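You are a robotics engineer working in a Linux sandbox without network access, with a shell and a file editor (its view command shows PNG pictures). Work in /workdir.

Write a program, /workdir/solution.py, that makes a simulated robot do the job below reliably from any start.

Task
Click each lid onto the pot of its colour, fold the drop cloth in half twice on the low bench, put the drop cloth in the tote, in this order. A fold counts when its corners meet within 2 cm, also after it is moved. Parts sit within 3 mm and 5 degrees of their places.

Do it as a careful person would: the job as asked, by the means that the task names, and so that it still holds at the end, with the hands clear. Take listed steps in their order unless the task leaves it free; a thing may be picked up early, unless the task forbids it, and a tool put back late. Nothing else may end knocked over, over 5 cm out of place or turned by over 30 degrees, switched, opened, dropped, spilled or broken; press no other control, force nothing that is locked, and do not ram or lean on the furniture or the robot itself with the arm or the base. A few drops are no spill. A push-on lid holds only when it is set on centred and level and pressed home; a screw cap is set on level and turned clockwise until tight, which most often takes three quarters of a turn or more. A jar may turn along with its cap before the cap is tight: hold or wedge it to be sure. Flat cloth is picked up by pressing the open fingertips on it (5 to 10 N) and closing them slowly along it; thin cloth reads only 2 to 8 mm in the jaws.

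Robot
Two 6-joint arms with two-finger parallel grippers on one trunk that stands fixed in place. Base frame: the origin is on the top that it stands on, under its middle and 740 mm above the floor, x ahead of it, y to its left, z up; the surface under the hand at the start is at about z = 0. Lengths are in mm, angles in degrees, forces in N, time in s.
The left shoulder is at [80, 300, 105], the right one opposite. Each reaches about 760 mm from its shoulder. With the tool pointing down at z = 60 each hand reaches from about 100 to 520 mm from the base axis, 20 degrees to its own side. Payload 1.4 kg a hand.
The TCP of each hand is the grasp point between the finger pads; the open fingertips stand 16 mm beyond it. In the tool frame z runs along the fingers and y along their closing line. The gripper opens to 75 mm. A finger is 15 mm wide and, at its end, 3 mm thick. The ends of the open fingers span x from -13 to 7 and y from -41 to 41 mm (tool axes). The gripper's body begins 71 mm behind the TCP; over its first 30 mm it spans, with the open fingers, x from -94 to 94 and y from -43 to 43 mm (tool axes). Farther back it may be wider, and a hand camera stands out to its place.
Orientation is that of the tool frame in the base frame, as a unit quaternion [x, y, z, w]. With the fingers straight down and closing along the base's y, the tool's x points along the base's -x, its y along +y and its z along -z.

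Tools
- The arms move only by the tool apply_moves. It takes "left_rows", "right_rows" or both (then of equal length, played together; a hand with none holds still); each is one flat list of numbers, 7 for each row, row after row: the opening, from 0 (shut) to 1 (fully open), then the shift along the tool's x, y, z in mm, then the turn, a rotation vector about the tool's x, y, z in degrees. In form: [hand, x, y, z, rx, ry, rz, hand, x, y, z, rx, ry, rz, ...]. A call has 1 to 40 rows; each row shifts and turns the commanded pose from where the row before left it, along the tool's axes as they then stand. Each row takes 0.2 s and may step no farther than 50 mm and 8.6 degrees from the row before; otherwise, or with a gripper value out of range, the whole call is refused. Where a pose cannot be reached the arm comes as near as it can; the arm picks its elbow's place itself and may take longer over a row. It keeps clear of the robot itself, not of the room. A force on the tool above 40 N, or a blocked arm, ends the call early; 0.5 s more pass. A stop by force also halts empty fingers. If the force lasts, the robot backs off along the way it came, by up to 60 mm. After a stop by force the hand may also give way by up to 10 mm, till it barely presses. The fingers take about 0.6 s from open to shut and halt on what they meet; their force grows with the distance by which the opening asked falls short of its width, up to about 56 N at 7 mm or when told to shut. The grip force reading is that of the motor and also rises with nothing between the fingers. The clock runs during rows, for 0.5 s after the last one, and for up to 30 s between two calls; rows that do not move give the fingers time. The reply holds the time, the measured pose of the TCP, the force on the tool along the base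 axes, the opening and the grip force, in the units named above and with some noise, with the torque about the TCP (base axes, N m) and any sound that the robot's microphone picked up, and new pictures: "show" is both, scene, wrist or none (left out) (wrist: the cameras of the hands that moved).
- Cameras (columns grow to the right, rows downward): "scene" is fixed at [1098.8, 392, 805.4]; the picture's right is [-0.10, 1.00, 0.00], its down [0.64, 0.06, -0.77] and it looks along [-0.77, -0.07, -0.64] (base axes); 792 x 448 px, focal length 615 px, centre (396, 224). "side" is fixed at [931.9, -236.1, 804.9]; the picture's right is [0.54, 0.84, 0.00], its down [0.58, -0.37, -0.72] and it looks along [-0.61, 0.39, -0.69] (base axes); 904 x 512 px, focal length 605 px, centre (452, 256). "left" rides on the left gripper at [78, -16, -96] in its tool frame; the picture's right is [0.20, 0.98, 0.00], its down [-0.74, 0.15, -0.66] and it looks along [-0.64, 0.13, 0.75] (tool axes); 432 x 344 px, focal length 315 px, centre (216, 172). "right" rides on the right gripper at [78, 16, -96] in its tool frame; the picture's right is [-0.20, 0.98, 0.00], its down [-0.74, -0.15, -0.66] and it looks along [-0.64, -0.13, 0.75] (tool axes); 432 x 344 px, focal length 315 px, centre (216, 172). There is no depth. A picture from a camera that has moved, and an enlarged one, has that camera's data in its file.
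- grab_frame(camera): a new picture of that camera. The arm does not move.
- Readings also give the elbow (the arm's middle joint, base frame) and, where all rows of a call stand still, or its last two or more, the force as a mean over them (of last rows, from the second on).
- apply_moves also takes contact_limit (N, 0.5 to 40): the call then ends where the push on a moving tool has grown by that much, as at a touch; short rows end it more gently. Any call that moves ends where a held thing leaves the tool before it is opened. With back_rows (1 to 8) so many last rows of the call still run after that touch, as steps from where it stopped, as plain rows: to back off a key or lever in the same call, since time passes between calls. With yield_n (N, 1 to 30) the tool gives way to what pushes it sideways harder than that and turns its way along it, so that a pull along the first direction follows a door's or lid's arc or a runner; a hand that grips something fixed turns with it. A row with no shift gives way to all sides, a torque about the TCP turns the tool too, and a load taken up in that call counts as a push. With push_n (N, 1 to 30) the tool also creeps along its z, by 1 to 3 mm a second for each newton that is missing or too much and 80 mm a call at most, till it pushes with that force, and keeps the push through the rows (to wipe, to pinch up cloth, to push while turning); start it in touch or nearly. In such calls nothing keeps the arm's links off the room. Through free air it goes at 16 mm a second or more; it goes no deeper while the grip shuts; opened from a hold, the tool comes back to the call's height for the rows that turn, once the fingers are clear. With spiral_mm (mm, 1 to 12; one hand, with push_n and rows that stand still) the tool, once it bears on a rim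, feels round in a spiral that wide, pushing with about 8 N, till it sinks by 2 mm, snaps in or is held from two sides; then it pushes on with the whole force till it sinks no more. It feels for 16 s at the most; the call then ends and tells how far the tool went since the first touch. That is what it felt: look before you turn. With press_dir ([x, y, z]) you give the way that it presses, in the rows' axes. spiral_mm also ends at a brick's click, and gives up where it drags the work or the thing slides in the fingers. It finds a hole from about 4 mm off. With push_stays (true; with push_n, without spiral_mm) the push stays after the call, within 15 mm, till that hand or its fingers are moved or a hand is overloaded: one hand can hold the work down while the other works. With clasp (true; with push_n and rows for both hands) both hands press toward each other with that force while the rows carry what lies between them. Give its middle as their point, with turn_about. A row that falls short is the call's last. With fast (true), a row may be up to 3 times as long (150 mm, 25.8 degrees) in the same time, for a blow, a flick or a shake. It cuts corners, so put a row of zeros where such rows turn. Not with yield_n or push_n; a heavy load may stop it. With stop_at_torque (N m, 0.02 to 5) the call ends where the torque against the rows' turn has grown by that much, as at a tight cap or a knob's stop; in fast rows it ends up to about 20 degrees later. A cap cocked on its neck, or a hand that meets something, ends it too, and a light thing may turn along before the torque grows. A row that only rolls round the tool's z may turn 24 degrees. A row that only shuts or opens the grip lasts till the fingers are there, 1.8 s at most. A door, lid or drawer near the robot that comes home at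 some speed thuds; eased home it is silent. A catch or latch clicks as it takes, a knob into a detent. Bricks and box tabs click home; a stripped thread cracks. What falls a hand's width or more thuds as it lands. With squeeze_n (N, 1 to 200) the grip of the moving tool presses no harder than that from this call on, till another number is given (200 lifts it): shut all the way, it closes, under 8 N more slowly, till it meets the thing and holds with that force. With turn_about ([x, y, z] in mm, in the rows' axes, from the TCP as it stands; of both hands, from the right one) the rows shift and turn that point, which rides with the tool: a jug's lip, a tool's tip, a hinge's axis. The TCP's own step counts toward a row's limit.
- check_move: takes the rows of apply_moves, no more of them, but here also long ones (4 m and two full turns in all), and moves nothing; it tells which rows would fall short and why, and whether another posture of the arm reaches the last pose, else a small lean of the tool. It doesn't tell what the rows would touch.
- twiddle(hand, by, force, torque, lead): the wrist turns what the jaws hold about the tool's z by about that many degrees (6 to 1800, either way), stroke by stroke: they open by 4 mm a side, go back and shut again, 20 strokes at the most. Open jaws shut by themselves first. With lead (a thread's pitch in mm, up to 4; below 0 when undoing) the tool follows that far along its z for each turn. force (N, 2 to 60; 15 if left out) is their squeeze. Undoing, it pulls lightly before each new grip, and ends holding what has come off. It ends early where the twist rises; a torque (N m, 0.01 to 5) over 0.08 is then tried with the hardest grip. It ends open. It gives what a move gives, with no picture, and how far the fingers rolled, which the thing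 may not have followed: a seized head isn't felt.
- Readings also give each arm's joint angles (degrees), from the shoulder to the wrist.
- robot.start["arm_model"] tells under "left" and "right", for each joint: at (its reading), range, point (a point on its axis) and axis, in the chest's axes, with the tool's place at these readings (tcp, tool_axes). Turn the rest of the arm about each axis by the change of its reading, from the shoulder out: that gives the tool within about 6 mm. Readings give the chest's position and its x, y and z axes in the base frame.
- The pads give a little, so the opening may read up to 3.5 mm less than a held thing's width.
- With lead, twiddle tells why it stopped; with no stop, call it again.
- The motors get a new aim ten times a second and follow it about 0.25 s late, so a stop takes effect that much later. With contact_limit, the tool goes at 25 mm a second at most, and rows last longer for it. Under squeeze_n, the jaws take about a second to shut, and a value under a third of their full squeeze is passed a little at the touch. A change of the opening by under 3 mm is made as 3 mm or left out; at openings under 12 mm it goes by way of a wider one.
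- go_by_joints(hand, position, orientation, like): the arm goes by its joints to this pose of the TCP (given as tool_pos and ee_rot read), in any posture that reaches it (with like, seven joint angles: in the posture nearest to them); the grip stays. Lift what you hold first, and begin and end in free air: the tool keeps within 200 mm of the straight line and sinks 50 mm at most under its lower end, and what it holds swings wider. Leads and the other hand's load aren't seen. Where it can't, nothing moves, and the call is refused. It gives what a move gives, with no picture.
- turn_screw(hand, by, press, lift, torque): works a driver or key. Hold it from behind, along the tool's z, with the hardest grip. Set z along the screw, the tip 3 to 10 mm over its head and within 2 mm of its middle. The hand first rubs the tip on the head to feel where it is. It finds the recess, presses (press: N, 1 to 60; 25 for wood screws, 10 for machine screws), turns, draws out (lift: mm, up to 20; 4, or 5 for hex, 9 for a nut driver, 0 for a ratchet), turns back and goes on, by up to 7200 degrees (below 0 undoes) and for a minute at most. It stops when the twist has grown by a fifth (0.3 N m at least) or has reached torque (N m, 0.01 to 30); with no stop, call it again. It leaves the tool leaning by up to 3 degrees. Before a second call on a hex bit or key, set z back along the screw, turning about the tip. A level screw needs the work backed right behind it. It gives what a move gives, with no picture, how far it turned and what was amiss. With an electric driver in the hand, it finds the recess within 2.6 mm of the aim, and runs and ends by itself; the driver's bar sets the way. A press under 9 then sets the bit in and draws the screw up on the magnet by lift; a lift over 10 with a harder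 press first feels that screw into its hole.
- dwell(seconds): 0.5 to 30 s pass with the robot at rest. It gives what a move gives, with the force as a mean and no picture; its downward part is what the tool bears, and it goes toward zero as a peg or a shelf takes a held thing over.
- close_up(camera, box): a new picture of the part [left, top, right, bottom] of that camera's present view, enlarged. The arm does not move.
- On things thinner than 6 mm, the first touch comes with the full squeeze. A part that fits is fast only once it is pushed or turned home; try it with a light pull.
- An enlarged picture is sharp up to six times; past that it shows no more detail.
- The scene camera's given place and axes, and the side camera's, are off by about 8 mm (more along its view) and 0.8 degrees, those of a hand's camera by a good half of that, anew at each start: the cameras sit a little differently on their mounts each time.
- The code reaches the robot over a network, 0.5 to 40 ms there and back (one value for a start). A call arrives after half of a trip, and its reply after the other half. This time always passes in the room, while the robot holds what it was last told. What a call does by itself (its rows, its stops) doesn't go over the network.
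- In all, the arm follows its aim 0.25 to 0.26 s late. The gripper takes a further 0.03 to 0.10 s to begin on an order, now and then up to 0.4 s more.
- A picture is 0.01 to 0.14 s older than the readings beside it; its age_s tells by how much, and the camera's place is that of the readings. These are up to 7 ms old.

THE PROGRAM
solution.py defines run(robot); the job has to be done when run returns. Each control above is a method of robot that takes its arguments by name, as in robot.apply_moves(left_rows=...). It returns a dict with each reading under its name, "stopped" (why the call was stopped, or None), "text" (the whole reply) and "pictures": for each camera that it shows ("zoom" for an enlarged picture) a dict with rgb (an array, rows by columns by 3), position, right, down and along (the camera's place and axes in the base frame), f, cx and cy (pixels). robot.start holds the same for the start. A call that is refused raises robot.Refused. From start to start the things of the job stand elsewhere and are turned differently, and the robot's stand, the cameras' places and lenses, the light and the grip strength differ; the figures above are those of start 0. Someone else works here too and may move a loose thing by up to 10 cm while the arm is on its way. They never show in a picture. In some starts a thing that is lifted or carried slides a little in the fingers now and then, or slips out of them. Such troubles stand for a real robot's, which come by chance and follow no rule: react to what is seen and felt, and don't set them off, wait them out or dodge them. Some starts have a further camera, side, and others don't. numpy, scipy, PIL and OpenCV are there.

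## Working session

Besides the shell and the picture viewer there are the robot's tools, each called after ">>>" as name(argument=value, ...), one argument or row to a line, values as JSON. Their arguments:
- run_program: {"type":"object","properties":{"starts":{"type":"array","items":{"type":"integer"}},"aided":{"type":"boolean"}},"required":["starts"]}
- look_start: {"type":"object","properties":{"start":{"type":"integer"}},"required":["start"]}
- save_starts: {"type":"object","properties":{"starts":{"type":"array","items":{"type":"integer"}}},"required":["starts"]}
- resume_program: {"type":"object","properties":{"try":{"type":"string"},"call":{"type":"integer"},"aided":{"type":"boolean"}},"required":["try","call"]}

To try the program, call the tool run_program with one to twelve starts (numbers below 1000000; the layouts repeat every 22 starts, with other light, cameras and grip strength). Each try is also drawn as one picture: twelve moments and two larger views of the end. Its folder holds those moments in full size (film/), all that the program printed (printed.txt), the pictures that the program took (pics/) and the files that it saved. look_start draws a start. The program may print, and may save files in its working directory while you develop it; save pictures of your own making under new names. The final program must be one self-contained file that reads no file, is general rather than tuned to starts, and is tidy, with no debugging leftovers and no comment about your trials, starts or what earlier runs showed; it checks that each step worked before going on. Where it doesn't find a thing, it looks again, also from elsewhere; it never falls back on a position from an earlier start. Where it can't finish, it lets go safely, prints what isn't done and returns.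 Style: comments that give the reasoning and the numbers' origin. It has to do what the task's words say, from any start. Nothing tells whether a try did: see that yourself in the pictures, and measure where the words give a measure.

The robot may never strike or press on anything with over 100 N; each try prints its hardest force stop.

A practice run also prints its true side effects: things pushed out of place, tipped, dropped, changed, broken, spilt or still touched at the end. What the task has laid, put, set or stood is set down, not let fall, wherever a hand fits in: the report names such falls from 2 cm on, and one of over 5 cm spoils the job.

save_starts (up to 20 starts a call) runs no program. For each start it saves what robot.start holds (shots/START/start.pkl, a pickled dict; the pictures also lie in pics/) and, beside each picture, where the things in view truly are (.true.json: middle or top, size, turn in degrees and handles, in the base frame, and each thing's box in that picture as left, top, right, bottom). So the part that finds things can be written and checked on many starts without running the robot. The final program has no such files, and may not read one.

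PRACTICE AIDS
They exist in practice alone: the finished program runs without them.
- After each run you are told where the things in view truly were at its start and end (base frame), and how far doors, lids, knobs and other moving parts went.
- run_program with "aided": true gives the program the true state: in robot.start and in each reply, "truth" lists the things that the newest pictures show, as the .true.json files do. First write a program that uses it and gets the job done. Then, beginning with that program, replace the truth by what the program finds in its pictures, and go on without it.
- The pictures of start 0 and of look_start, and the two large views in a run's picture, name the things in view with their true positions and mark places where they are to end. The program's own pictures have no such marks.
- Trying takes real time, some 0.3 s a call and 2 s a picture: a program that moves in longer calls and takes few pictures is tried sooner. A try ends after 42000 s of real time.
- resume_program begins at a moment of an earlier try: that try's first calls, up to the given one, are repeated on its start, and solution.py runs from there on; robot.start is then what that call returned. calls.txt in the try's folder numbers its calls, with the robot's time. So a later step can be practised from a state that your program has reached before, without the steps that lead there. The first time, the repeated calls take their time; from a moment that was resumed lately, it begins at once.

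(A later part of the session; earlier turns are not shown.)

>>> resume_program(
  try="085_start19",
  call=216,
  aided=true,
)

```text
start 19: the program crashed; ended at 473 s after 68 calls; force stops 0; side effects: none; picture: runs/087_start19/film.png
truly, at the start (base frame, mm): pot lid middle [409.0, -248.0, 19.0], turned 120.0 degrees; pot lid middle [485.0, -239.0, 19.0], turned 90.0 degrees; pot lid middle [245.0, -239.0, 19.0], turned 90.0 degrees; pot lid middle [320.0, -264.0, 19.0], turned -15.0 degrees; drop cloth middle [352.0, 167.0, 27.0], its own corners [[292.0, 277.0, 1.0], [335.0, 172.0, 1.0], [292.0, 75.0, 1.0], [402.0, 119.0, 53.0]], 15% lying open; low bench top [200.0, 180.0, 0.0], turned 90.0 degrees; tote top [400.0, 551.0, 4.0], turned 109.0 degrees; paint pot board middle [365.0, -185.0, 9.0], turned 90.0 degrees; paint pot strip middle [365.0, -149.0, 33.0], turned 90.0 degrees; tote middle [400.0, 551.0, 30.0], turned 109.0 degrees
truly, at the end (base frame, mm): pot lid middle [409.0, -248.0, 19.0], turned 120.0 degrees; pot lid middle [485.0, -239.0, 19.0], turned 90.0 degrees; pot lid middle [245.0, -239.0, 19.0], turned 90.0 degrees; pot lid middle [320.0, -264.0, 19.0], turned -15.0 degrees; drop cloth middle [395.0, 107.0, 3.0], its own corners [[454.0, 267.0, 19.0], [316.0, -52.0, 15.0], [182.0, 10.0, 1.0], [343.0, 326.0, 1.0]], 53% lying open; low bench top [200.0, 180.0, 0.0], turned 90.0 degrees; tote top [400.0, 551.0, 4.0], turned 109.0 degrees; paint pot strip middle [365.0, -149.0, 33.0], turned 90.0 degrees; paint pot board middle [365.0, -185.0, 9.0], turned 90.0 degrees; tote middle [400.0, 551.0, 30.0], turned 109.0 degrees
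Traceback (most recent call last):
  File "solution.py", line 3163, in run
    main(robot if type(robot).__name__ == 'Replay' else Recorder(robot))
    ~~~~^^^^^^^^^^^^^^^^^^^^^^^^^^^^^^^^^^^^^^^^^^^^^^^^^^^^^^^^^^^^^^^^
  File "solution.py", line 3246, in main
    trial(m,lower,ps);m.pat(lower)
    ~~~~~^^^^^^^^^^^^
  File "solution.py", line 3236, in trial
    lower[arm]=m.take_stack(arm,lower[arm],mknip(f.side,*ps),spread=15,both_ways=True,fence=m.fence(arm,f,width-20))
               ~~~~~~~~~~~~^^^^^^^^^^^^^^^^^^^^^^^^^^^^^^^^^^^^^^^^^^^^^^^^^^^^^^^^^^^^^^^^^^^^^^^^^^^^^^^^^^^^^^^^^
  File "solution.py", line 2761, in take_stack
    raise Trouble("a corner of the cloth is not to be had")
<run_path>.Trouble: a corner of the cloth is not to be had
```

```bash
cd /workdir; sh dev/nt.sh 087 | grep -v "stack\|pinch\|look back"; cd dev;  python3 ks.py 087 '(pressed|shut|down|rel).* H' 6 290
```

```text
0: ! 377.20 None ['taken']
0: frame [230. 38.1 0. ] -25.00 cost 23.50
3: ## hang t=384 [[290,375,510],[167,82,501],[217,61,15],[333,388,33]] [('l',0,21,1.5,'F'),('r',1,17,1.5,'F')]
8: ## half t=391 [[611,220,255],[478,-52,241],[227,29,1],[382,348,1]] [('l',0,18,1.5,'F'),('r',1,16,1.5,'F')]
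8: fit 16.73 2 [214.4 42.7 0. ] [1.1 2.3 0. ] -27.00
11: lower left [373.3 354.6 1. ] Corner([384.8 353.7] in -74 hems [3. 3.])
12: lower right [214.4 42.7 1. ] Corner([220.1 34.7] in 21 hems [3. 3.])
12: strain 0.50 planned 0.50
15: TRIAL right (19,0.6,3)
21: pressed [0.1 0. 2. ] [-0.5,0.7,10.9] level -2.60
22: # pressed right tip [ 5.1 -0. 2. ] o 27.40 {2: [2,-7,0]}
23: shut [8.4 0.1 2.2] [13.5 -0. 0. ] 0.70 [-2.2,-0.9,9.6] level -1.73
25: # shut right tip [11.7 -1.7 3.5] o 0.40 {2: [10,-6,0]}
33: pressed [-1.4 -2.2 2.2] [-0.5,-0.4,10.6] level -2.86
34: # pressed right tip [ 2.9 -1.6 2.2] o 28.10 {2: [5,-5,0]}
35: shut [ 7.8 -1. 2.7] [11.3 -1.6 0. ] 0.00 [-3.1,-2.3,9.0] level -2.07
37: # shut right tip [ 8.7 -1.5 3.8] o 0.00 {2: [6,-5,-1]}
46: pressed [-0.2 -1.1 2.7] [-0.7,-2.7,9.5] level -3.13
47: # pressed right tip [ 4.4 -1. 2.7] o 28.10 {2: [3,-5,0]}
48: shut [ 7.7 -1.2 2.7] [12.8 -1. 0. ] 0.00 [-1.9,-1.6,9.5] level -2.24
50: # shut right tip [ 8.6 -1.4 3.8] o 0.00 {2: [8,-6,-1]}
62: pressed [-2.6 -0.1 2.7] [-0.4,-2.1,10.8] level -2.89
63: # pressed right tip [2.6 0.9 2.6] o 28.10 {2: [0,-6,0]}
64: shut [7.8 0.8 2.8] [11. 0.9 0. ] 0.00 [-2.2,-1.1,7.6] level -1.96
66: # shut right tip [9.3 0.4 4.1] o 0.00 {2: [8,-7,0]}
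8
```

View /workdir/view/a.png

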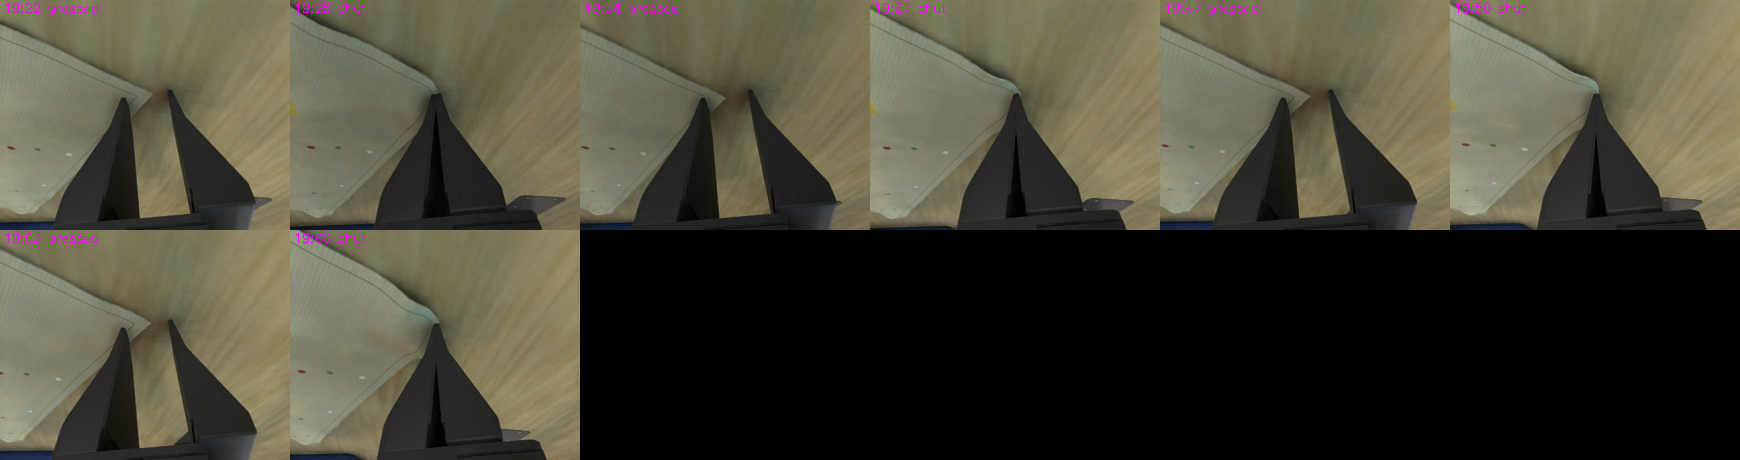

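```bash
cd /workdir; for r in 061 062 063 064 065 066 067 076 077 078 080 081 082 083; do python3 dev/off.py $r | grep placed; done; grep -h LAB runs/06[3-9]*/notes.txt runs/07*/notes.txt runs/05*/notes.txt | cut -c1-260; cat exp/lab_sweep.py | head -30; cd dev; python3 ks.py '06[345]' '(shut|up|placed|rel).* H' 4 432
```

```text
4     placed c0( 17  18 11) c1( 13  22 19) w353 | folded c0(  0   1  8) c1(  6   8  7) w352 |
16    placed c0( 10  27 21) c1( 28   9 26) w341 | folded c0(  6   2 21) c1( -3   5 14) w347 | placed c0(  5  -8 22) c1( -5   6 11) w321 |
8     placed c0( 12  26 22) c1( 12  15 18) w351 | folded c0( -1   8 12) c1(  0   6 11) w349 |
20: LAB (1, 2) (40, 15, 0, 7, 11, 0) o 1.40 [[12 4 6] [2 2 2]] [[-1 0 -1] [-15 -2 -2]] [[-14 11 -6] [-87 -6 -55]] [[-13 10 -5] [-172 -9 -5]] [[-4 7 26] [-172 -9 7]]
41: LAB (0, 3) (34, 9, 0, 7, 11, 0) o 0.00 [[7 -7 8] [5 -5 0]] [[1 0 1] [-13 4 1]] [[-87 18 -57] [-82 23 -60]] [[-168 34 -6] [-163 39 -9]] [[-168 34 4] [-163 39 1]]
19: LAB (0, 3) [32, 8, 4, 0, 8] o 2.40 [[0, 0, 0], [11, 2, 2]] [[4, 1, 7], [4, -1, 9]] [[2, 0, 6], [1, -2, 7]] [[-11, -1, 2], [-9, -6, 1]]
38: LAB (1, 2) [45, 8, 4, 0, 8] o 2.00 [[0, 0, 1], [-2, 16, 12]] [[1, -2, 5], [-15, 9, 22]] [[1, -1, 5], [-11, 16, 22]] [[-5, 0, 18], [-5, 21, 28]]
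56: LAB (0, 3) [32, 8, 8, 14, 8] o 1.70 [[0, 0, 0], [0, -3, 0]] [[-1, 0, 0], [-1, -2, 2]] [[-38, 4, -49], [2, -3, 1]] [[-2, 0, 0], [4, -4, 2]]
74: LAB (0, 3) [45, 8, 4, 20, 10] o 2.70 [[0, 0, 0], [6, -4, 2]] [[1, 3, 1], [1, 0, 3]] [[1, 2, 0], [1, -1, 3]] [[4, 3, 13], [4, -7, 5]]
91: LAB (1, 2) [32, 8, 8, 14, 8] o 2.00 [[0, 0, 18], [-1, 21, 27]] [[-3, 0, 17], [-16, 9, 15]] [[-1, 2, 17], [-7, 16, 27]] [[-12, 6, 13], [-8, 15, 19]]
def snap(m,p,yaw,tag):
    m.set_jaws({m.near:JAW})
    s=m.look_at(m.near,p,yaw,m.drapes(45),220)
    if s: keep(m,s,tag)
    return s
def sweep(m,corner,z,back=75,past=15,opening=0):
    a=m.near;w=along(corner.inward)
    p0,p1=corner.place+back*w,corner.place-past*w
    best=min((m.strain_at_bench(a,corner.place+30*w,corner.inward+k*np.pi/2,spread=15,opening=10) for k in KS),key=lambda r:r[0][0])
    tool=best[1][0];note('sweep',corner,yaw_of(tool)/DEG,best[0])
    m.set_jaws({a:opening},2)
    m.among(m.drapes(35),lambda:m.travel(a,a.for_tip(at_height(p0,50),tool)))
    a.wish=tool
    m.carry({a:[at_height(p0,z+1)]},speed=50,rest=1);m.settle(a,at_height(p0,z),1.5,3)
    keep(m,m.hand_shot(a),'before')
    m.carry({a:[at_height((p0+p1)/2,z)]},speed=50);note('mid',a.tip,m.reply['left_force']);keep(m,m.hand_shot(a),'mid')
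    m.carry({a:[at_height(p1,z)]},speed=50);note('end',a.tip,m.reply['left_force'])
    m.carry({a:[at_height(p1-10*w,70)]})
def main(robot):
    m=load(robot,'052_start4',Folder,'twice');m.take(robot.start);side=m.side
    for p,inward in ((side(212,10),side.yaw+135*DEG),(side(215,243),side.yaw-135*DEG)):
        s=snap(m,p,heading(p-m.near.base),'look')
        c=m.chart(s,p,90,.75).stack(Corner(p,inward),30) or Corner(p,inward)
        sweep(m,c,Z)
        snap(m,p,heading(p-m.near.base),'after')
    m.among(m.drapes(50),lambda:m.park(np.array([side(215,0),side(215,220),side(50,0),side(50,220)])))
    see(m,'swept');note([side.measure(p) for p in truth_corners(m)])
10
```

View /workdir/view/a.png

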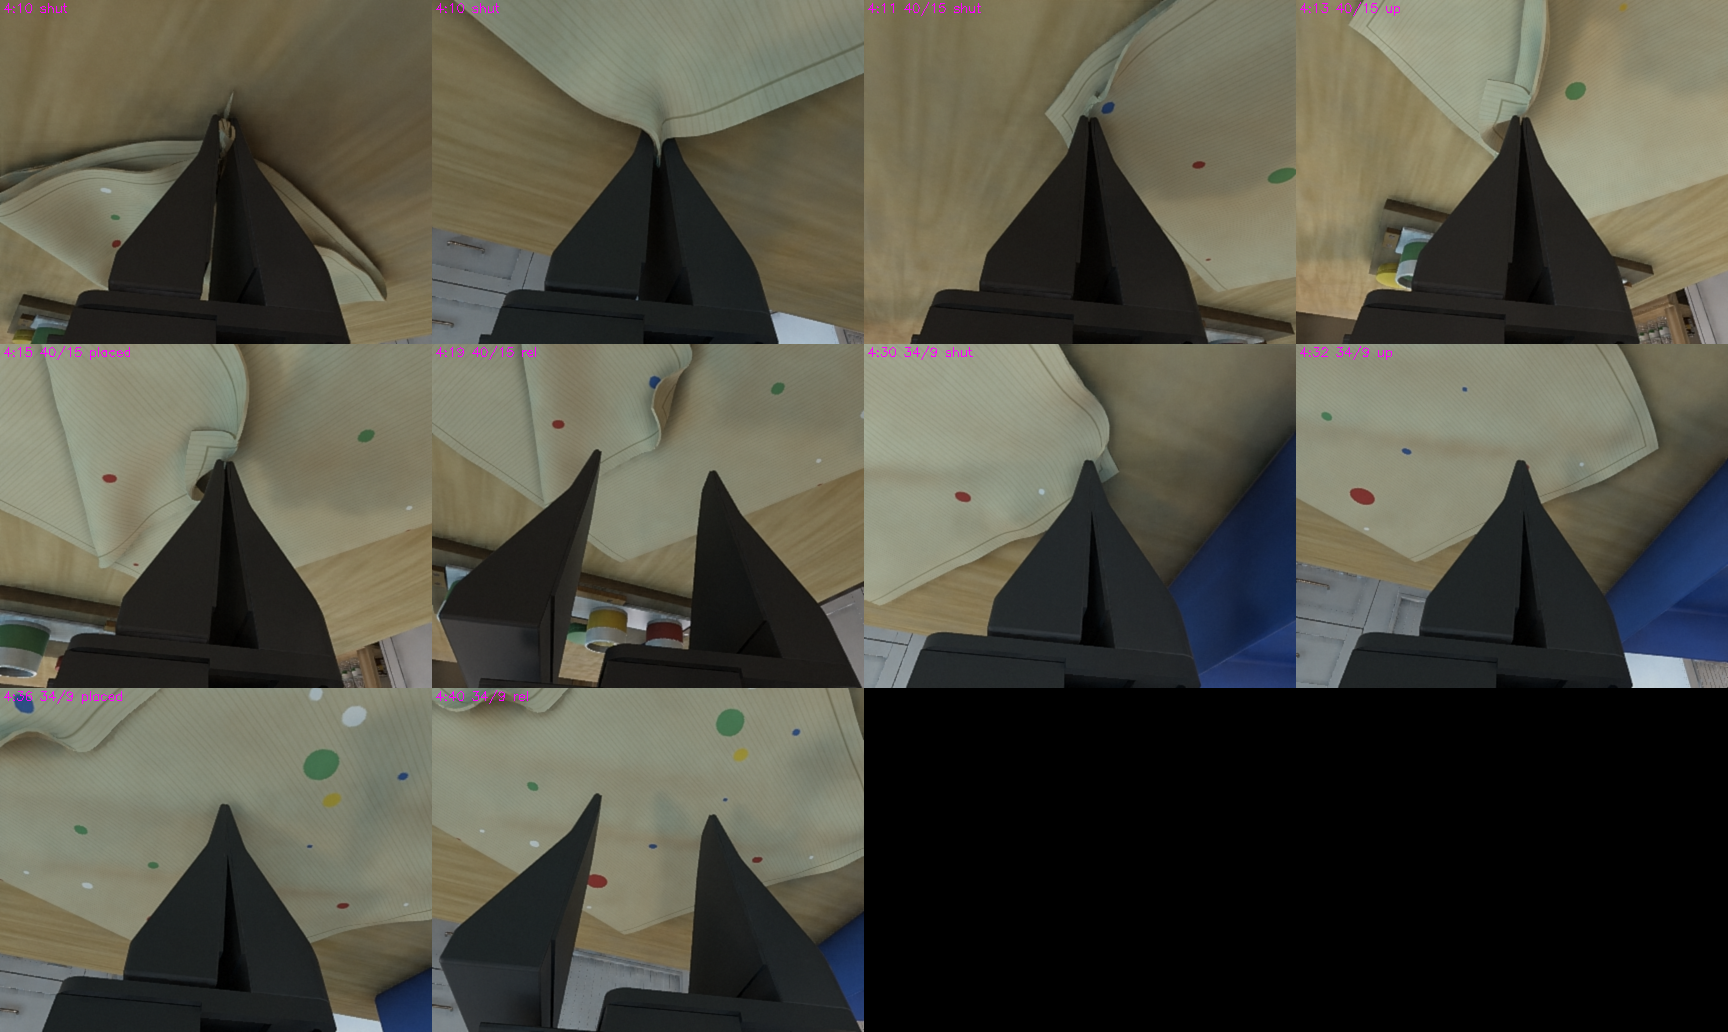

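```bash
cd /workdir; cat > /tmp/e.py <<'E'
from sub import *
between('src/f_hands.py','    def work_jaws(',None,'''    def shut_on_cloth(self, arm, force):
        # Under squeeze_n the jaws shut slowly, and then keep squeezing as the cloth gives.
        # Rows that stand quite still would each wait for the fingers.
        stir = np.outer(np.arange(8) % 2, np.eye(6)[5]) * 0.3 * DEG
        if not self.send({arm: arm.aim + stir}, {arm: np.zeros(8)}, squeeze_n=50):
            self.bear(arm, -force * UP)
            self.send({arm: [arm.aim] * 2}, squeeze_n=50)
        self.bear(arm, 0 * UP, 2)
        note('shut', arm.tip, arm.opening, arm.squeeze)
        return arm.opening >= 0.6  # empty jaws read 0, a single layer about 1.5 mm

    def draw_finger(self, arm, stroke):
        """Narrows the jaws while the hand moves along, so that one fingertip stays where it is
        and the other makes this stroke. The jaws follow only steps of over 3 mm."""
        shares = np.linspace(0, 1, int(norm(stroke) / 3.5) + 1)[1:]
        shares, (place, tool) = np.r_[shares, 1, 1], arm.pose
        aims = self.aims_for(arm, arm.inverse(place + np.outer(shares, stroke) / 2, tool))
        self.send({arm: aims}, {arm: (arm.opening - shares * norm(stroke)) / JAW})
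''')
between('src/h_spread.py','class Pinch:','class Frames:','''class Pinch:
    """A way to pinch a corner. The middle of the open fingertips comes down at inset along its
    bisector; let go, the corner comes to lie at held from them."""

    def __init__(self, inset, opening, held, yaw=0.0, tilt=0.0):
        self.inset, self.opening, self.held, self.yaw, self.tilt = inset, opening, held, yaw, tilt

    def place(self, corner):
        return corner.place + self.inset * along(corner.inward)


def scoop(inset, yaw=0.0):
    """The fingertips stand on the bench to both sides of the corner. That gets all that lies
    there, but can crush a single corner for good."""
    return Pinch(inset, 2 * inset + 17, inset, yaw)


def nip(layers, side):
    """One fingertip stands on the cloth, 32 mm in and higher by its thickness; the other pushes
    the corner up to it. Such a corner drops flat again."""
    return Pinch(11.5, 41, 19, side * 90 * DEG, layers * 2 * DEG)


class Hold:
    """How a hand has pinched a corner, relative to the corner's bisector. A pinch cannot turn
    over, so only one of the corner's edges can run to the other hand without a twist. The hold
    is fit if that one is known to be the short edge."""

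    def __init__(self, arm, corner, pinch):
        self.neat, self.fit = corner.flat, False
        self.inset = np.array([pinch.held, (arm.tip - corner.place) @ along(corner.inward + np.pi / 2), 0])
        self.yaw = wrap(yaw_of(arm.pose[1]) - corner.inward)
        self.setbacks = 0


''')
between('src/h_spread.py','        if self.room_for_fingers(place, tool, arm.opening) > 8 and self.press_on','    def take_end(','''        if (self.room_for_fingers(place, tool, arm.opening) > 8 and self.press_on(arm, place, tool, 7)
                and self.shut_on_cloth(arm, 7)):
            arm.hold = Hold(arm, corner, pinch)
            see(self, 'shut', arm, corner)
        else:
            self.let_go([arm])
        return arm.hold is not None

''')
between('src/i_fold.py','    def set_down_on(','    def pat(','''    def set_down_on(self, lower):
        """Lets the held corners go onto these, which the last of the way may draw along."""
        def tips(up):
            return {arm: c.place + turn(2, c.inward) @ arm.hold.inset + up * UP for arm, c in lower.items()}

        self.carry({arm: [tip] for arm, tip in tips(18).items()}, speed=50, rest=1)
        for arm, corner in lower.items():
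            lower[arm] = self.chart(self.hand_shot(arm), corner.place, 80, 0.75).stack(corner, 22) or corner
            see(self, 'near', arm, lower[arm], False)
        self.carry({arm: [tip] for arm, tip in tips(9).items()}, speed=50, rest=1)
        for arm, tip in tips(7).items():
            self.settle(arm, tip, 2, 3)
            note('placed', arm.name, arm.tip - tip, 'yaw off', wrap(yaw_of(arm.pose[1]) - lower[arm].inward - arm.hold.yaw) / DEG, 'inset', arm.hold.inset, 'lower', lower[arm], 'clear', self.clearance(arm, arm.q, touch=30))
            see(self, 'placed', arm, lower[arm])
        see(self, 'placed')
        self.let_go(list(lower), 45)

''')
sub('src/i_fold.py','[(0.5 * hang, 0.43 * hang), (0.3 * hang, 0.22 * hang)]','[(0.5 * hang, 0.45 * hang), (0.3 * hang, 0.26 * hang)]')
sub('src/i_fold.py','((60, 38), (35, 25), (15, 25))','((60, 50), (35, 30), (15, 25))')
E
PYTHONPATH=. python3 /tmp/e.py
cat >> exp/lab_nip.py <<'E'
def square(m,arm,corner,top,low,layers=2,force=4,more=3,**options):
    m.hand_shot(arm);c=truth_corners(m);d=at_height(c[top]-c[low],0)
    off=np.clip(wrap(heading(d)-corner.inward),-45*DEG,45*DEG);w=along(corner.inward+off);n=d@w
    note('SQUARE',arm.name,'d',d@turn(2,corner.inward),'n',n)
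    if n<5: return
    o=n+30;p=Pinch(o/2-2,o,0,90*DEG,np.arctan(1.5*layers/o))
    tool,chart=m.approach(arm,Corner(corner.place,corner.inward+off),p,spread=15,both_ways=True,**options)
    seen=chart.stack(corner,30) or corner;see(m,'before',arm,seen,False)
    tool=from_rotvec(np.cross(w,UP)*p.tilt)@tool
    m.press_on(arm,p.place(Corner(seen.place,heading(w))),tool,force);see(m,'pressed',arm,seen)
    y=at_height(tool[:,1],0);y*=np.sign(y@w)
    m.draw_finger(arm,-(n+more)*y);see(m,'drawn',arm,seen)
    m.bear(arm,0*UP,2);m.dip(arm,-40);see(m,'after',arm,seen)
def fold1(m):
    frame=m.plan_fold();frame.origin=frame(15)
    lower=m.double_over(frame,WIDTH,m.strain_at_edge,both_ways=True)
    width=m.change_ends(lower)
    lower=m.double_over(frame,width,m.strain_of_both_folds)
    m.set_down_on(lower);see(m,'folded')
    for a in m.arms: see(m,'rel',a,lower[a])
    m.pat(lower);see(m,'patted')
    return lower
E
cat > exp/n2.py <<'E'
def main(robot):
    m=setup(robot);lower=fold1(m);f,width=m.frame_of(lower)
    for a,t,l in ((m.left,3,0),(m.right,2,1)):
        square(m,a,lower[a],t,l,fence=m.fence(a,f,width-20));see(m,'squared')
    m.carry({arm:[at_height(arm.tip,110)] for arm in m.arms})
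    lower=m.fold_again(lower)
    m.among(m.drapes(50),lambda:m.park(lower[m.near].place[None],[m.far]))
    square(m,m.near,lower[m.near],1,0,4);see(m,'squared')
    m.pat({m.near:lower[m.near]});see(m,'end',m.near,lower[m.near])
E
cat exp/lab_nip.py exp/n2.py | sh mk.sh
```

```text
(no output)
```

>>> resume_program(
  try="085_start19",
  call=216,
  aided=true,
)

```text
start 19: the program ran to its end; ended at 637 s after 197 calls; force stops 0; side effects: none; picture: runs/088_start19/film.png
truly, at the start (base frame, mm): pot lid middle [409.0, -248.0, 19.0], turned 120.0 degrees; pot lid middle [485.0, -239.0, 19.0], turned 90.0 degrees; pot lid middle [245.0, -239.0, 19.0], turned 90.0 degrees; pot lid middle [320.0, -264.0, 19.0], turned -15.0 degrees; drop cloth middle [352.0, 167.0, 27.0], its own corners [[292.0, 277.0, 1.0], [335.0, 172.0, 1.0], [292.0, 75.0, 1.0], [402.0, 119.0, 53.0]], 15% lying open; low bench top [200.0, 180.0, 0.0], turned 90.0 degrees; tote top [400.0, 551.0, 4.0], turned 109.0 degrees; paint pot board middle [365.0, -185.0, 9.0], turned 90.0 degrees; paint pot strip middle [365.0, -149.0, 33.0], turned 90.0 degrees; tote middle [400.0, 551.0, 30.0], turned 109.0 degrees
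truly, at the end (base frame, mm): pot lid middle [409.0, -248.0, 19.0], turned 120.0 degrees; pot lid middle [485.0, -239.0, 19.0], turned 90.0 degrees; pot lid middle [245.0, -239.0, 19.0], turned 90.0 degrees; pot lid middle [320.0, -264.0, 19.0], turned -15.0 degrees; drop cloth middle [397.0, 88.0, 4.0], its own corners [[332.0, 217.0, 1.0], [327.0, 202.0, 9.0], [331.0, 214.0, 7.0], [324.0, 212.0, 1.0]], 26% lying open; low bench top [200.0, 180.0, 0.0], turned 90.0 degrees; tote top [400.0, 551.0, 4.0], turned 109.0 degrees; paint pot board middle [365.0, -185.0, 9.0], turned 90.0 degrees; paint pot strip middle [365.0, -149.0, 33.0], turned 90.0 degrees; tote middle [400.0, 551.0, 30.0], turned 109.0 degrees
saved twice after own call 173
```

```bash
cd /workdir; python3 dev/off.py 088; sh dev/nt.sh 088 | grep -v "stack\|pinch\|look back\|: lower\|: turn"; cd dev;  python3 ks.py 088 '(pressed|shut|placed|rel|drawn|after|folded|patted|end).* H' 5 345
```

```text
19    placed c3( 15  15 13) c2( 12  12 16) w345 | folded c3(  2   8  4) c2(  2  -3  3) w348 | patted c3( -5   3  1) c2(  1  -2  3) w349
       squared c3( -5   3  1) c2(  1  -2  3) w349 | squared c3( -5   3  1) c2(  1  -2  3) w349 |
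0: ! 377.20 None ['taken']
0: frame [230. 38.1 0. ] -25.00 cost 23.50
3: ## hang t=384 [[289,375,507],[166,83,499],[218,59,14],[330,387,30]] [('l',0,21,1.5,'F'),('r',1,17,1.5,'F')]
8: ## half t=391 [[612,221,251],[479,-51,243],[229,33,1],[389,351,1]] [('l',0,17,1.5,'F'),('r',1,16,1.5,'F')]
8: fit 15.95 3 [219.6 46.9 0. ] [2.2 3. 0. ] -27.67
12: strain 0.50 planned 0.50
17: ## put t=404 [[502,288,18],[358,-30,14],[229,33,1],[389,351,1]] []
21: pat left [15.3 -3.9 -2.8] [-0.3,-0.1,4.4]
23: pat right [16.1 -1.5 3.7] [1.5,1.4,6.5]
32: pressed [-1.4 -1.6 1.9] [0.0,-0.5,9.6] level -1.47
34: shut [239.6 43.7 3.9] 1.90 59.10
35: # shut right tip [16.2 -1.2 3. ] o 1.90 {2: [16,-5,8]}
41: pressed [-3.6 -2.8 -3.7] [0.6,0.3,7.2] level -2.33
43: shut [378. 323.7 -1.9] 1.90 59.30
44: # shut left tip [19.3 -5.3 -2.8] o 1.90 {3: [24,-7,1]}
46: ## nipped t=443 [[481,285,17],[343,-35,14],[241,40,10],[378,319,2]] [('l',3,6,1.9,'F'),('r',2,7,1.9,'F')]
50: ## hang t=450 [[344,404,50],[188,101,22],[165,84,504],[302,365,501]] [('l',3,7,1.9,'F'),('r',2,10,1.5,'F')]
55: ## half t=458 [[413,378,1],[243,76,3],[479,-59,232],[614,213,237]] [('l',3,5,1.9,'F'),('r',2,9,1.5,'F')]
55: fit 12.85 5 [230.8 81.6 0. ] [ 8.9 14. 0. ] -30.60
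55: laid [-32.6 0.6] [39.8 38.2] sags [0. 0.]
59: ## hang t=466 [[324,383,45],[168,70,36],[156,70,518],[294,350,500]] [('l',3,8,1.9,'F'),('r',2,11,1.5,'F')]
64: ## half t=472 [[387,340,1],[253,19,3],[475,-74,252],[607,198,239]] [('l',3,5,1.9,'F'),('r',2,11,1.5,'F')]
64: fit 20.24 3 [250.9 28.7 0. ] [2.3 2.8 0. ] -22.33
68: strain 8.62 planned 7.18
70: # near left tip [27.7 -3. 16. ] o 1.90 {0: [3,-4,0],3: [30,-5,19]}
71: # near right tip [24. -1.2 16.5] o 1.50 {1: [4,-5,2],2: [24,-5,24]}
73: placed left [-0.2 -0.1 1.5] yaw off -4.59 inset [19. -5.2 0. ] lower Corner([379.7 348.7] in -65 hems [2.2 1.2]) clear 39.15
74: # placed left tip [19. -5.5 8.5] o 1.90 {0: [-1,-7,0],3: [22,-7,12]}
77: placed right [1.4 3.4 0.4] yaw off -4.67 inset [19. -1.2 0. ] lower Corner([249.4 21.3] in 25 hems [2.1 1.7]) clear 37.96
78: # placed right tip [21.6 1.3 7.5] o 1.50 {1: [5,-2,2],2: [23,-2,15]}
80: ## placed t=494 [[373,347,1],[255,22,3],[271,29,16],[382,327,13]] [('l',3,4,1.9,'F'),('r',2,8,1.5,'F')]
84: ## folded t=496 [[371,347,1],[258,17,2],[259,13,3],[371,338,4]] []
85: # rel left tip [13. -6.3 44.4] o 44.80 {0: [-2,-9,0],3: [6,-12,3]}
86: # rel right tip [ 3. -9.3 36.5] o 45.50 {1: [6,-8,1],2: [5,-12,2]}
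90: pat left [15.4 -2.8 -1.3] [1.4,-0.2,1.5]
92: pat right [15.9 1.3 4. ] [1.7,0.4,6.4]
97: ## patted t=511 [[370,347,1],[256,17,2],[257,14,3],[364,345,1]] []
98: SQUARE left d [-0.7 -6.3 0. ] n 3.95
100: ## squared t=511 [[370,347,1],[256,17,2],[257,14,3],[364,345,1]] []
101: SQUARE right d [-0.4 -3.1 0. ] n 1.97
103: ## squared t=512 [[370,347,1],[256,17,2],[257,14,3],[364,345,1]] []
112: pressed [-0.9 1.1 -1.6] [-1.4,1.8,5.4] level 4.27
114: shut [267. 16.3 0.1] 1.90 59.30
115: # shut left tip [15.2 0.9 -0.8] o 1.90 {1: [13,7,10],2: [12,-3,17]}
117: behind 0.9604683 of 1166
125: pressed [ 0.2 0.7 -0.3] [0.6,0.5,7.4] level 4.45
127: shut [456. -59.7 2.8] 2.20 59.80
128: # shut right tip [16.5 -1.4 1.9] o 2.20 {}
130: ## side 223 t=553 [[367,328,1],[299,44,36],[303,35,45],[360,320,2]] [('l',1,12,1.9,'r'),('r',2,184,2.2,'r')]
133: ## dragged t=557 [[328,196,1],[256,-22,199],[263,-27,208],[319,189,2]] [('l',1,11,1.9,'r'),('r',2,175,2.2,'r')]
139: ## creep t=564 [[328,196,1],[301,82,68],[307,83,79],[319,189,2]] [('l',1,11,1.9,'r'),('r',2,185,2.2,'r')]
144: ## creep t=569 [[328,196,1],[318,123,44],[324,126,54],[319,189,2]] [('l',1,12,1.9,'r'),('r',2,179,2.2,'r')]
149: ## creep t=573 [[328,196,1],[329,137,36],[333,140,47],[319,189,2]] [('l',1,11,1.9,'r'),('r',2,186,2.2,'r')]
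151: placed left [-0.4 0.6 0.9] yaw off 96.19 level -12.48
154: placed right [-0.3 3.3 3.5] yaw off 86.70 level 18.31
156: ## placed t=582 [[331,216,1],[332,182,24],[339,187,31],[323,209,2]] [('l',1,12,1.9,'r'),('r',2,194,2.2,'r')]
163: ## folded t=596 [[331,216,1],[328,194,9],[330,212,9],[322,211,1]] []
167: pat left [15.6 -2.7 1.9] [1.3,-0.5,6.0]
172: ## patted t=606 [[331,216,1],[327,197,9],[330,213,7],[322,211,1]] []
175: SQUARE left d [17.3 -8.8 0. ] n 19.42
178: # before left tip [ 31.7 -20.1 40. ] o 49.60 {0: [2,2,0],1: [19,-8,8],2: [5,1,6],3: [4,-8,0]}
181: pressed [-1.9 -0.3 -1.2] [-0.6,-1.0,6.1] level -7.22
182: # pressed left tip [ 18.9 -13.9 -1.2] o 49.20 {0: [2,2,0],1: [19,-8,8],2: [5,1,7],3: [4,-8,0]}
184: # drawn left tip [ 13.4 -11.3 -2.1] o 25.50 {0: [4,2,0],1: [14,-4,8],2: [8,-1,8],3: [4,-7,0]}
187: # after left tip [18.2 -2.1 42. ] o 25.50 {0: [3,3,0],1: [14,-5,9],2: [4,2,6],3: [4,-7,0]}
189: ## squared t=626 [[332,216,1],[328,202,10],[331,214,7],[323,211,1]] []
193: pat left [15.2 0.1 1.3] [0.0,-1.0,5.2]
197: # end left tip [ 8.8 -2. 44. ] o 45.50 {0: [-16,3,0],1: [-3,-5,8],2: [-14,2,6],3: [-14,-6,0]}
15
```

View /workdir/view/a.png

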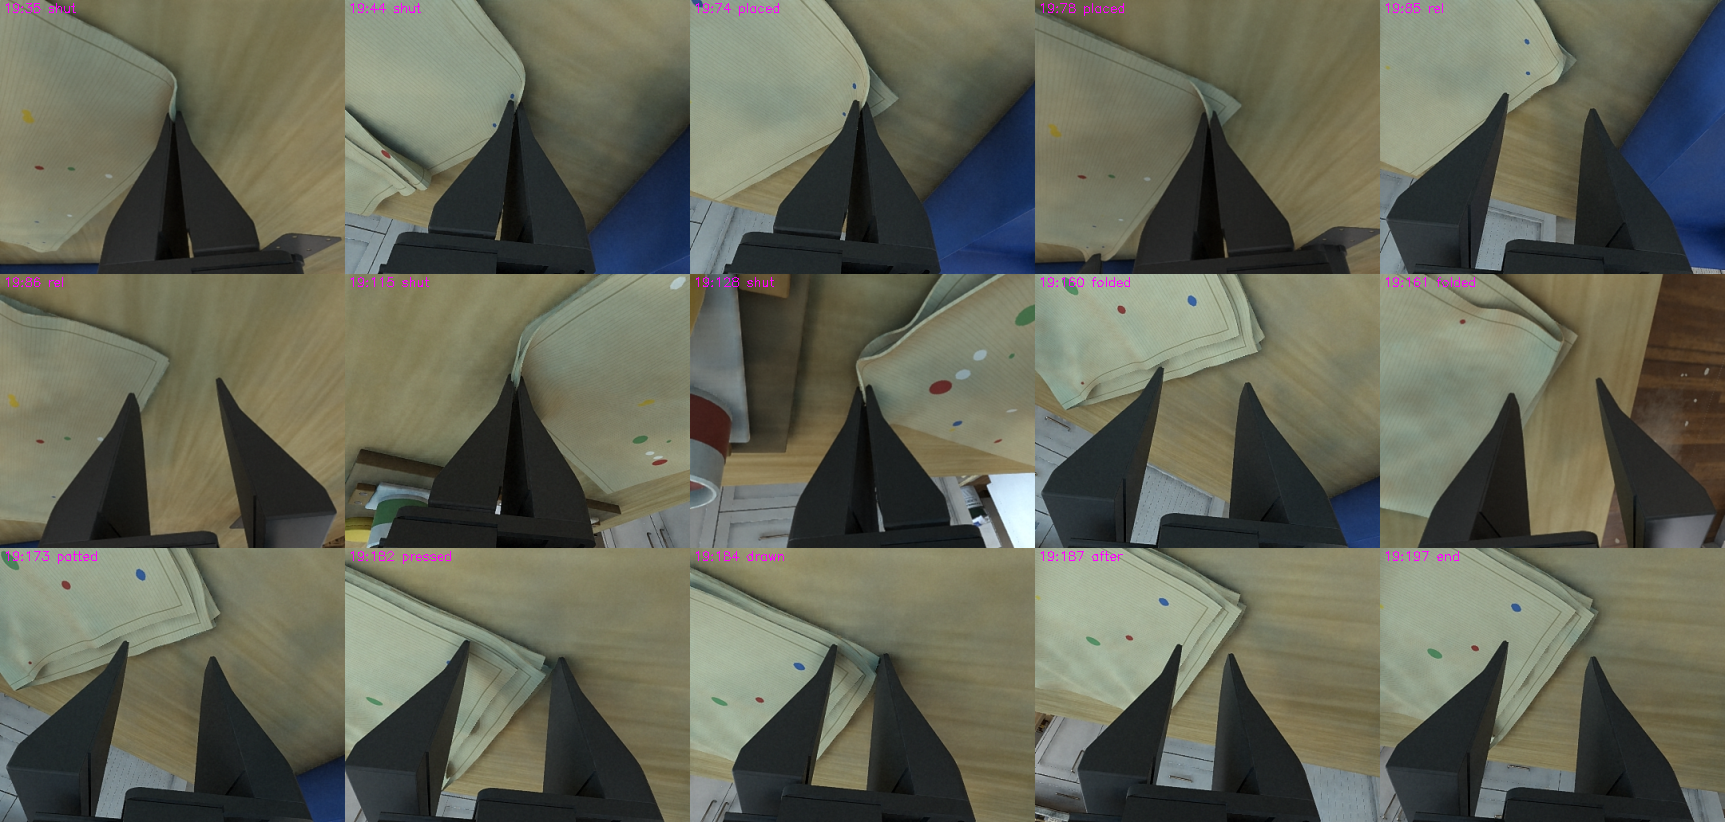

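```bash
cd /workdir/dev; python3 ks.py 075 ' F' 5 345; cat lay.py; python3 -c "
from lay import *
for i,l in enumerate(LAY if isinstance(LAY,list) else LAY.values()): print(i,l)"; grep -n "class Tote" -A28 ../src/c_sight.py
```

```text
20
# synthetic states for all layouts
from pl import *
import lib,copy,types
from lib import *
LAY=pickle.load(open('layouts.pkl','rb'))
def layout(n,kind=None):
    m=state('049_start4',kind or lib.Folder,'once')
    b,t,yaw=LAY[n];b=np.array([b[0],b[1],0.])
    for k in ('middle','near'): m.__dict__.pop(k,None)
    m.board=b;m.lid_side=np.array([0,-1.,0])
    m.pots={c:Pot(c,b+[dx,36,12],Pot.GIVE) for c,dx in zip('abcd',(-100,-33,33,100))}
    m.capped={c:Lid(c,at_height(p.place,47),Lid.GIVE) for c,p in m.pots.items()};m.lids={}
    m.tote=Tote('blue',np.array([t[0],t[1],0.]),Tote.GIVE,(yaw-90)*DEG);m.things=m.bodies
    for a in m.arms: a.errors.value[:]=0;a.local[:]=0;a.slack=0;a.hold=None
    return m
0 ([365.0, -35.0, 9.0], [348.0, 734.0, 4.0], 92.0)
1 ([465.0, -485.0, 9.0], [486.0, 257.0, 4.0], 76.0)
2 ([465.0, -485.0, 9.0], [467.0, 241.0, 4.0], 88.0)
3 ([365.0, -135.0, 9.0], [373.0, 594.0, 4.0], 106.0)
4 ([415.0, -135.0, 9.0], [398.0, 597.0, 4.0], 105.0)
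5 ([465.0, -485.0, 9.0], [507.0, 243.0, 4.0], 88.0)
6 ([465.0, -485.0, 9.0], [498.0, 195.0, 4.0], 97.0)
7 ([365.0, -85.0, 9.0], [346.0, 700.0, 4.0], 80.0)
8 ([465.0, -485.0, 9.0], [492.0, 191.0, 4.0], 97.0)
9 ([365.0, -35.0, 9.0], [365.0, 694.0, 4.0], 95.0)
10 ([465.0, -485.0, 9.0], [480.0, 238.0, 4.0], 87.0)
11 ([415.0, -135.0, 9.0], [390.0, 640.0, 4.0], 82.0)
12 ([415.0, -135.0, 9.0], [399.0, 645.0, 4.0], 72.0)
13 ([415.0, -85.0, 9.0], [460.0, 671.0, 4.0], 97.0)
14 ([465.0, -485.0, 9.0], [470.0, 280.0, 4.0], 91.0)
15 ([365.0, -35.0, 9.0], [416.0, 680.0, 4.0], 79.0)
16 ([415.0, -185.0, 9.0], [407.0, 605.0, 4.0], 104.0)
17 ([365.0, -85.0, 9.0], [380.0, 607.0, 4.0], 80.0)
18 ([365.0, -85.0, 9.0], [326.0, 707.0, 4.0], 87.0)
19 ([365.0, -185.0, 9.0], [400.0, 551.0, 4.0], 109.0)
20 ([465.0, -485.0, 9.0], [460.0, 272.0, 4.0], 88.0)
21 ([365.0, -35.0, 9.0], [347.0, 678.0, 4.0], 86.0)
211:class Tote(Body):
212-    HALF, HEIGHT, WALL, FLOOR = np.array([155.0, 120]), 60.0, 6.0, 4.0
213-    GIVE = [50, 50, 0.3, 0.1 * DEG, 0.1 * DEG, 20 * DEG]
214-
215-    def outline(self, eye):
216-        parts = []
217-        for k, out in enumerate(RING[::12]):
218-            way = np.cross(UP, out)
219-            wall, length = self.HALF[k % 2], self.HALF[1 - k % 2]
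220-            z = 0 if eye @ out > wall else self.HEIGHT
221-            points = out * wall + z * UP + np.linspace(-0.8, 0.8, 16)[:, None] * length * way
222-            parts.append((points, 0 * points + way, 0 * points + out))
223-        return parts
224-
225-    @classmethod
226-    def pattern(cls, towards):
227-        x, y = grid(np.linspace(-1, 1, 5), np.linspace(-1, 1, 5))
228-        edge = np.maximum(np.abs(x), np.abs(y)) == 1
229-        inside = np.c_[np.c_[x, y] * (cls.HALF - 12), 0 * x + cls.HEIGHT]
230-        outside = np.c_[np.c_[x, y] * (cls.HALF + 12), 0 * x][edge]
231-        outside[outside @ towards < 0, 2] = cls.HEIGHT
232-        return inside, outside
233-
234-    def hides(self, points, eye):
235-        return np.zeros(len(points), bool)
236-
237-    def distance(self, points):
238-        """To the walls and the floor: a hand may go inside."""
239-        yaw = heading(self.axes[:, 0])
```

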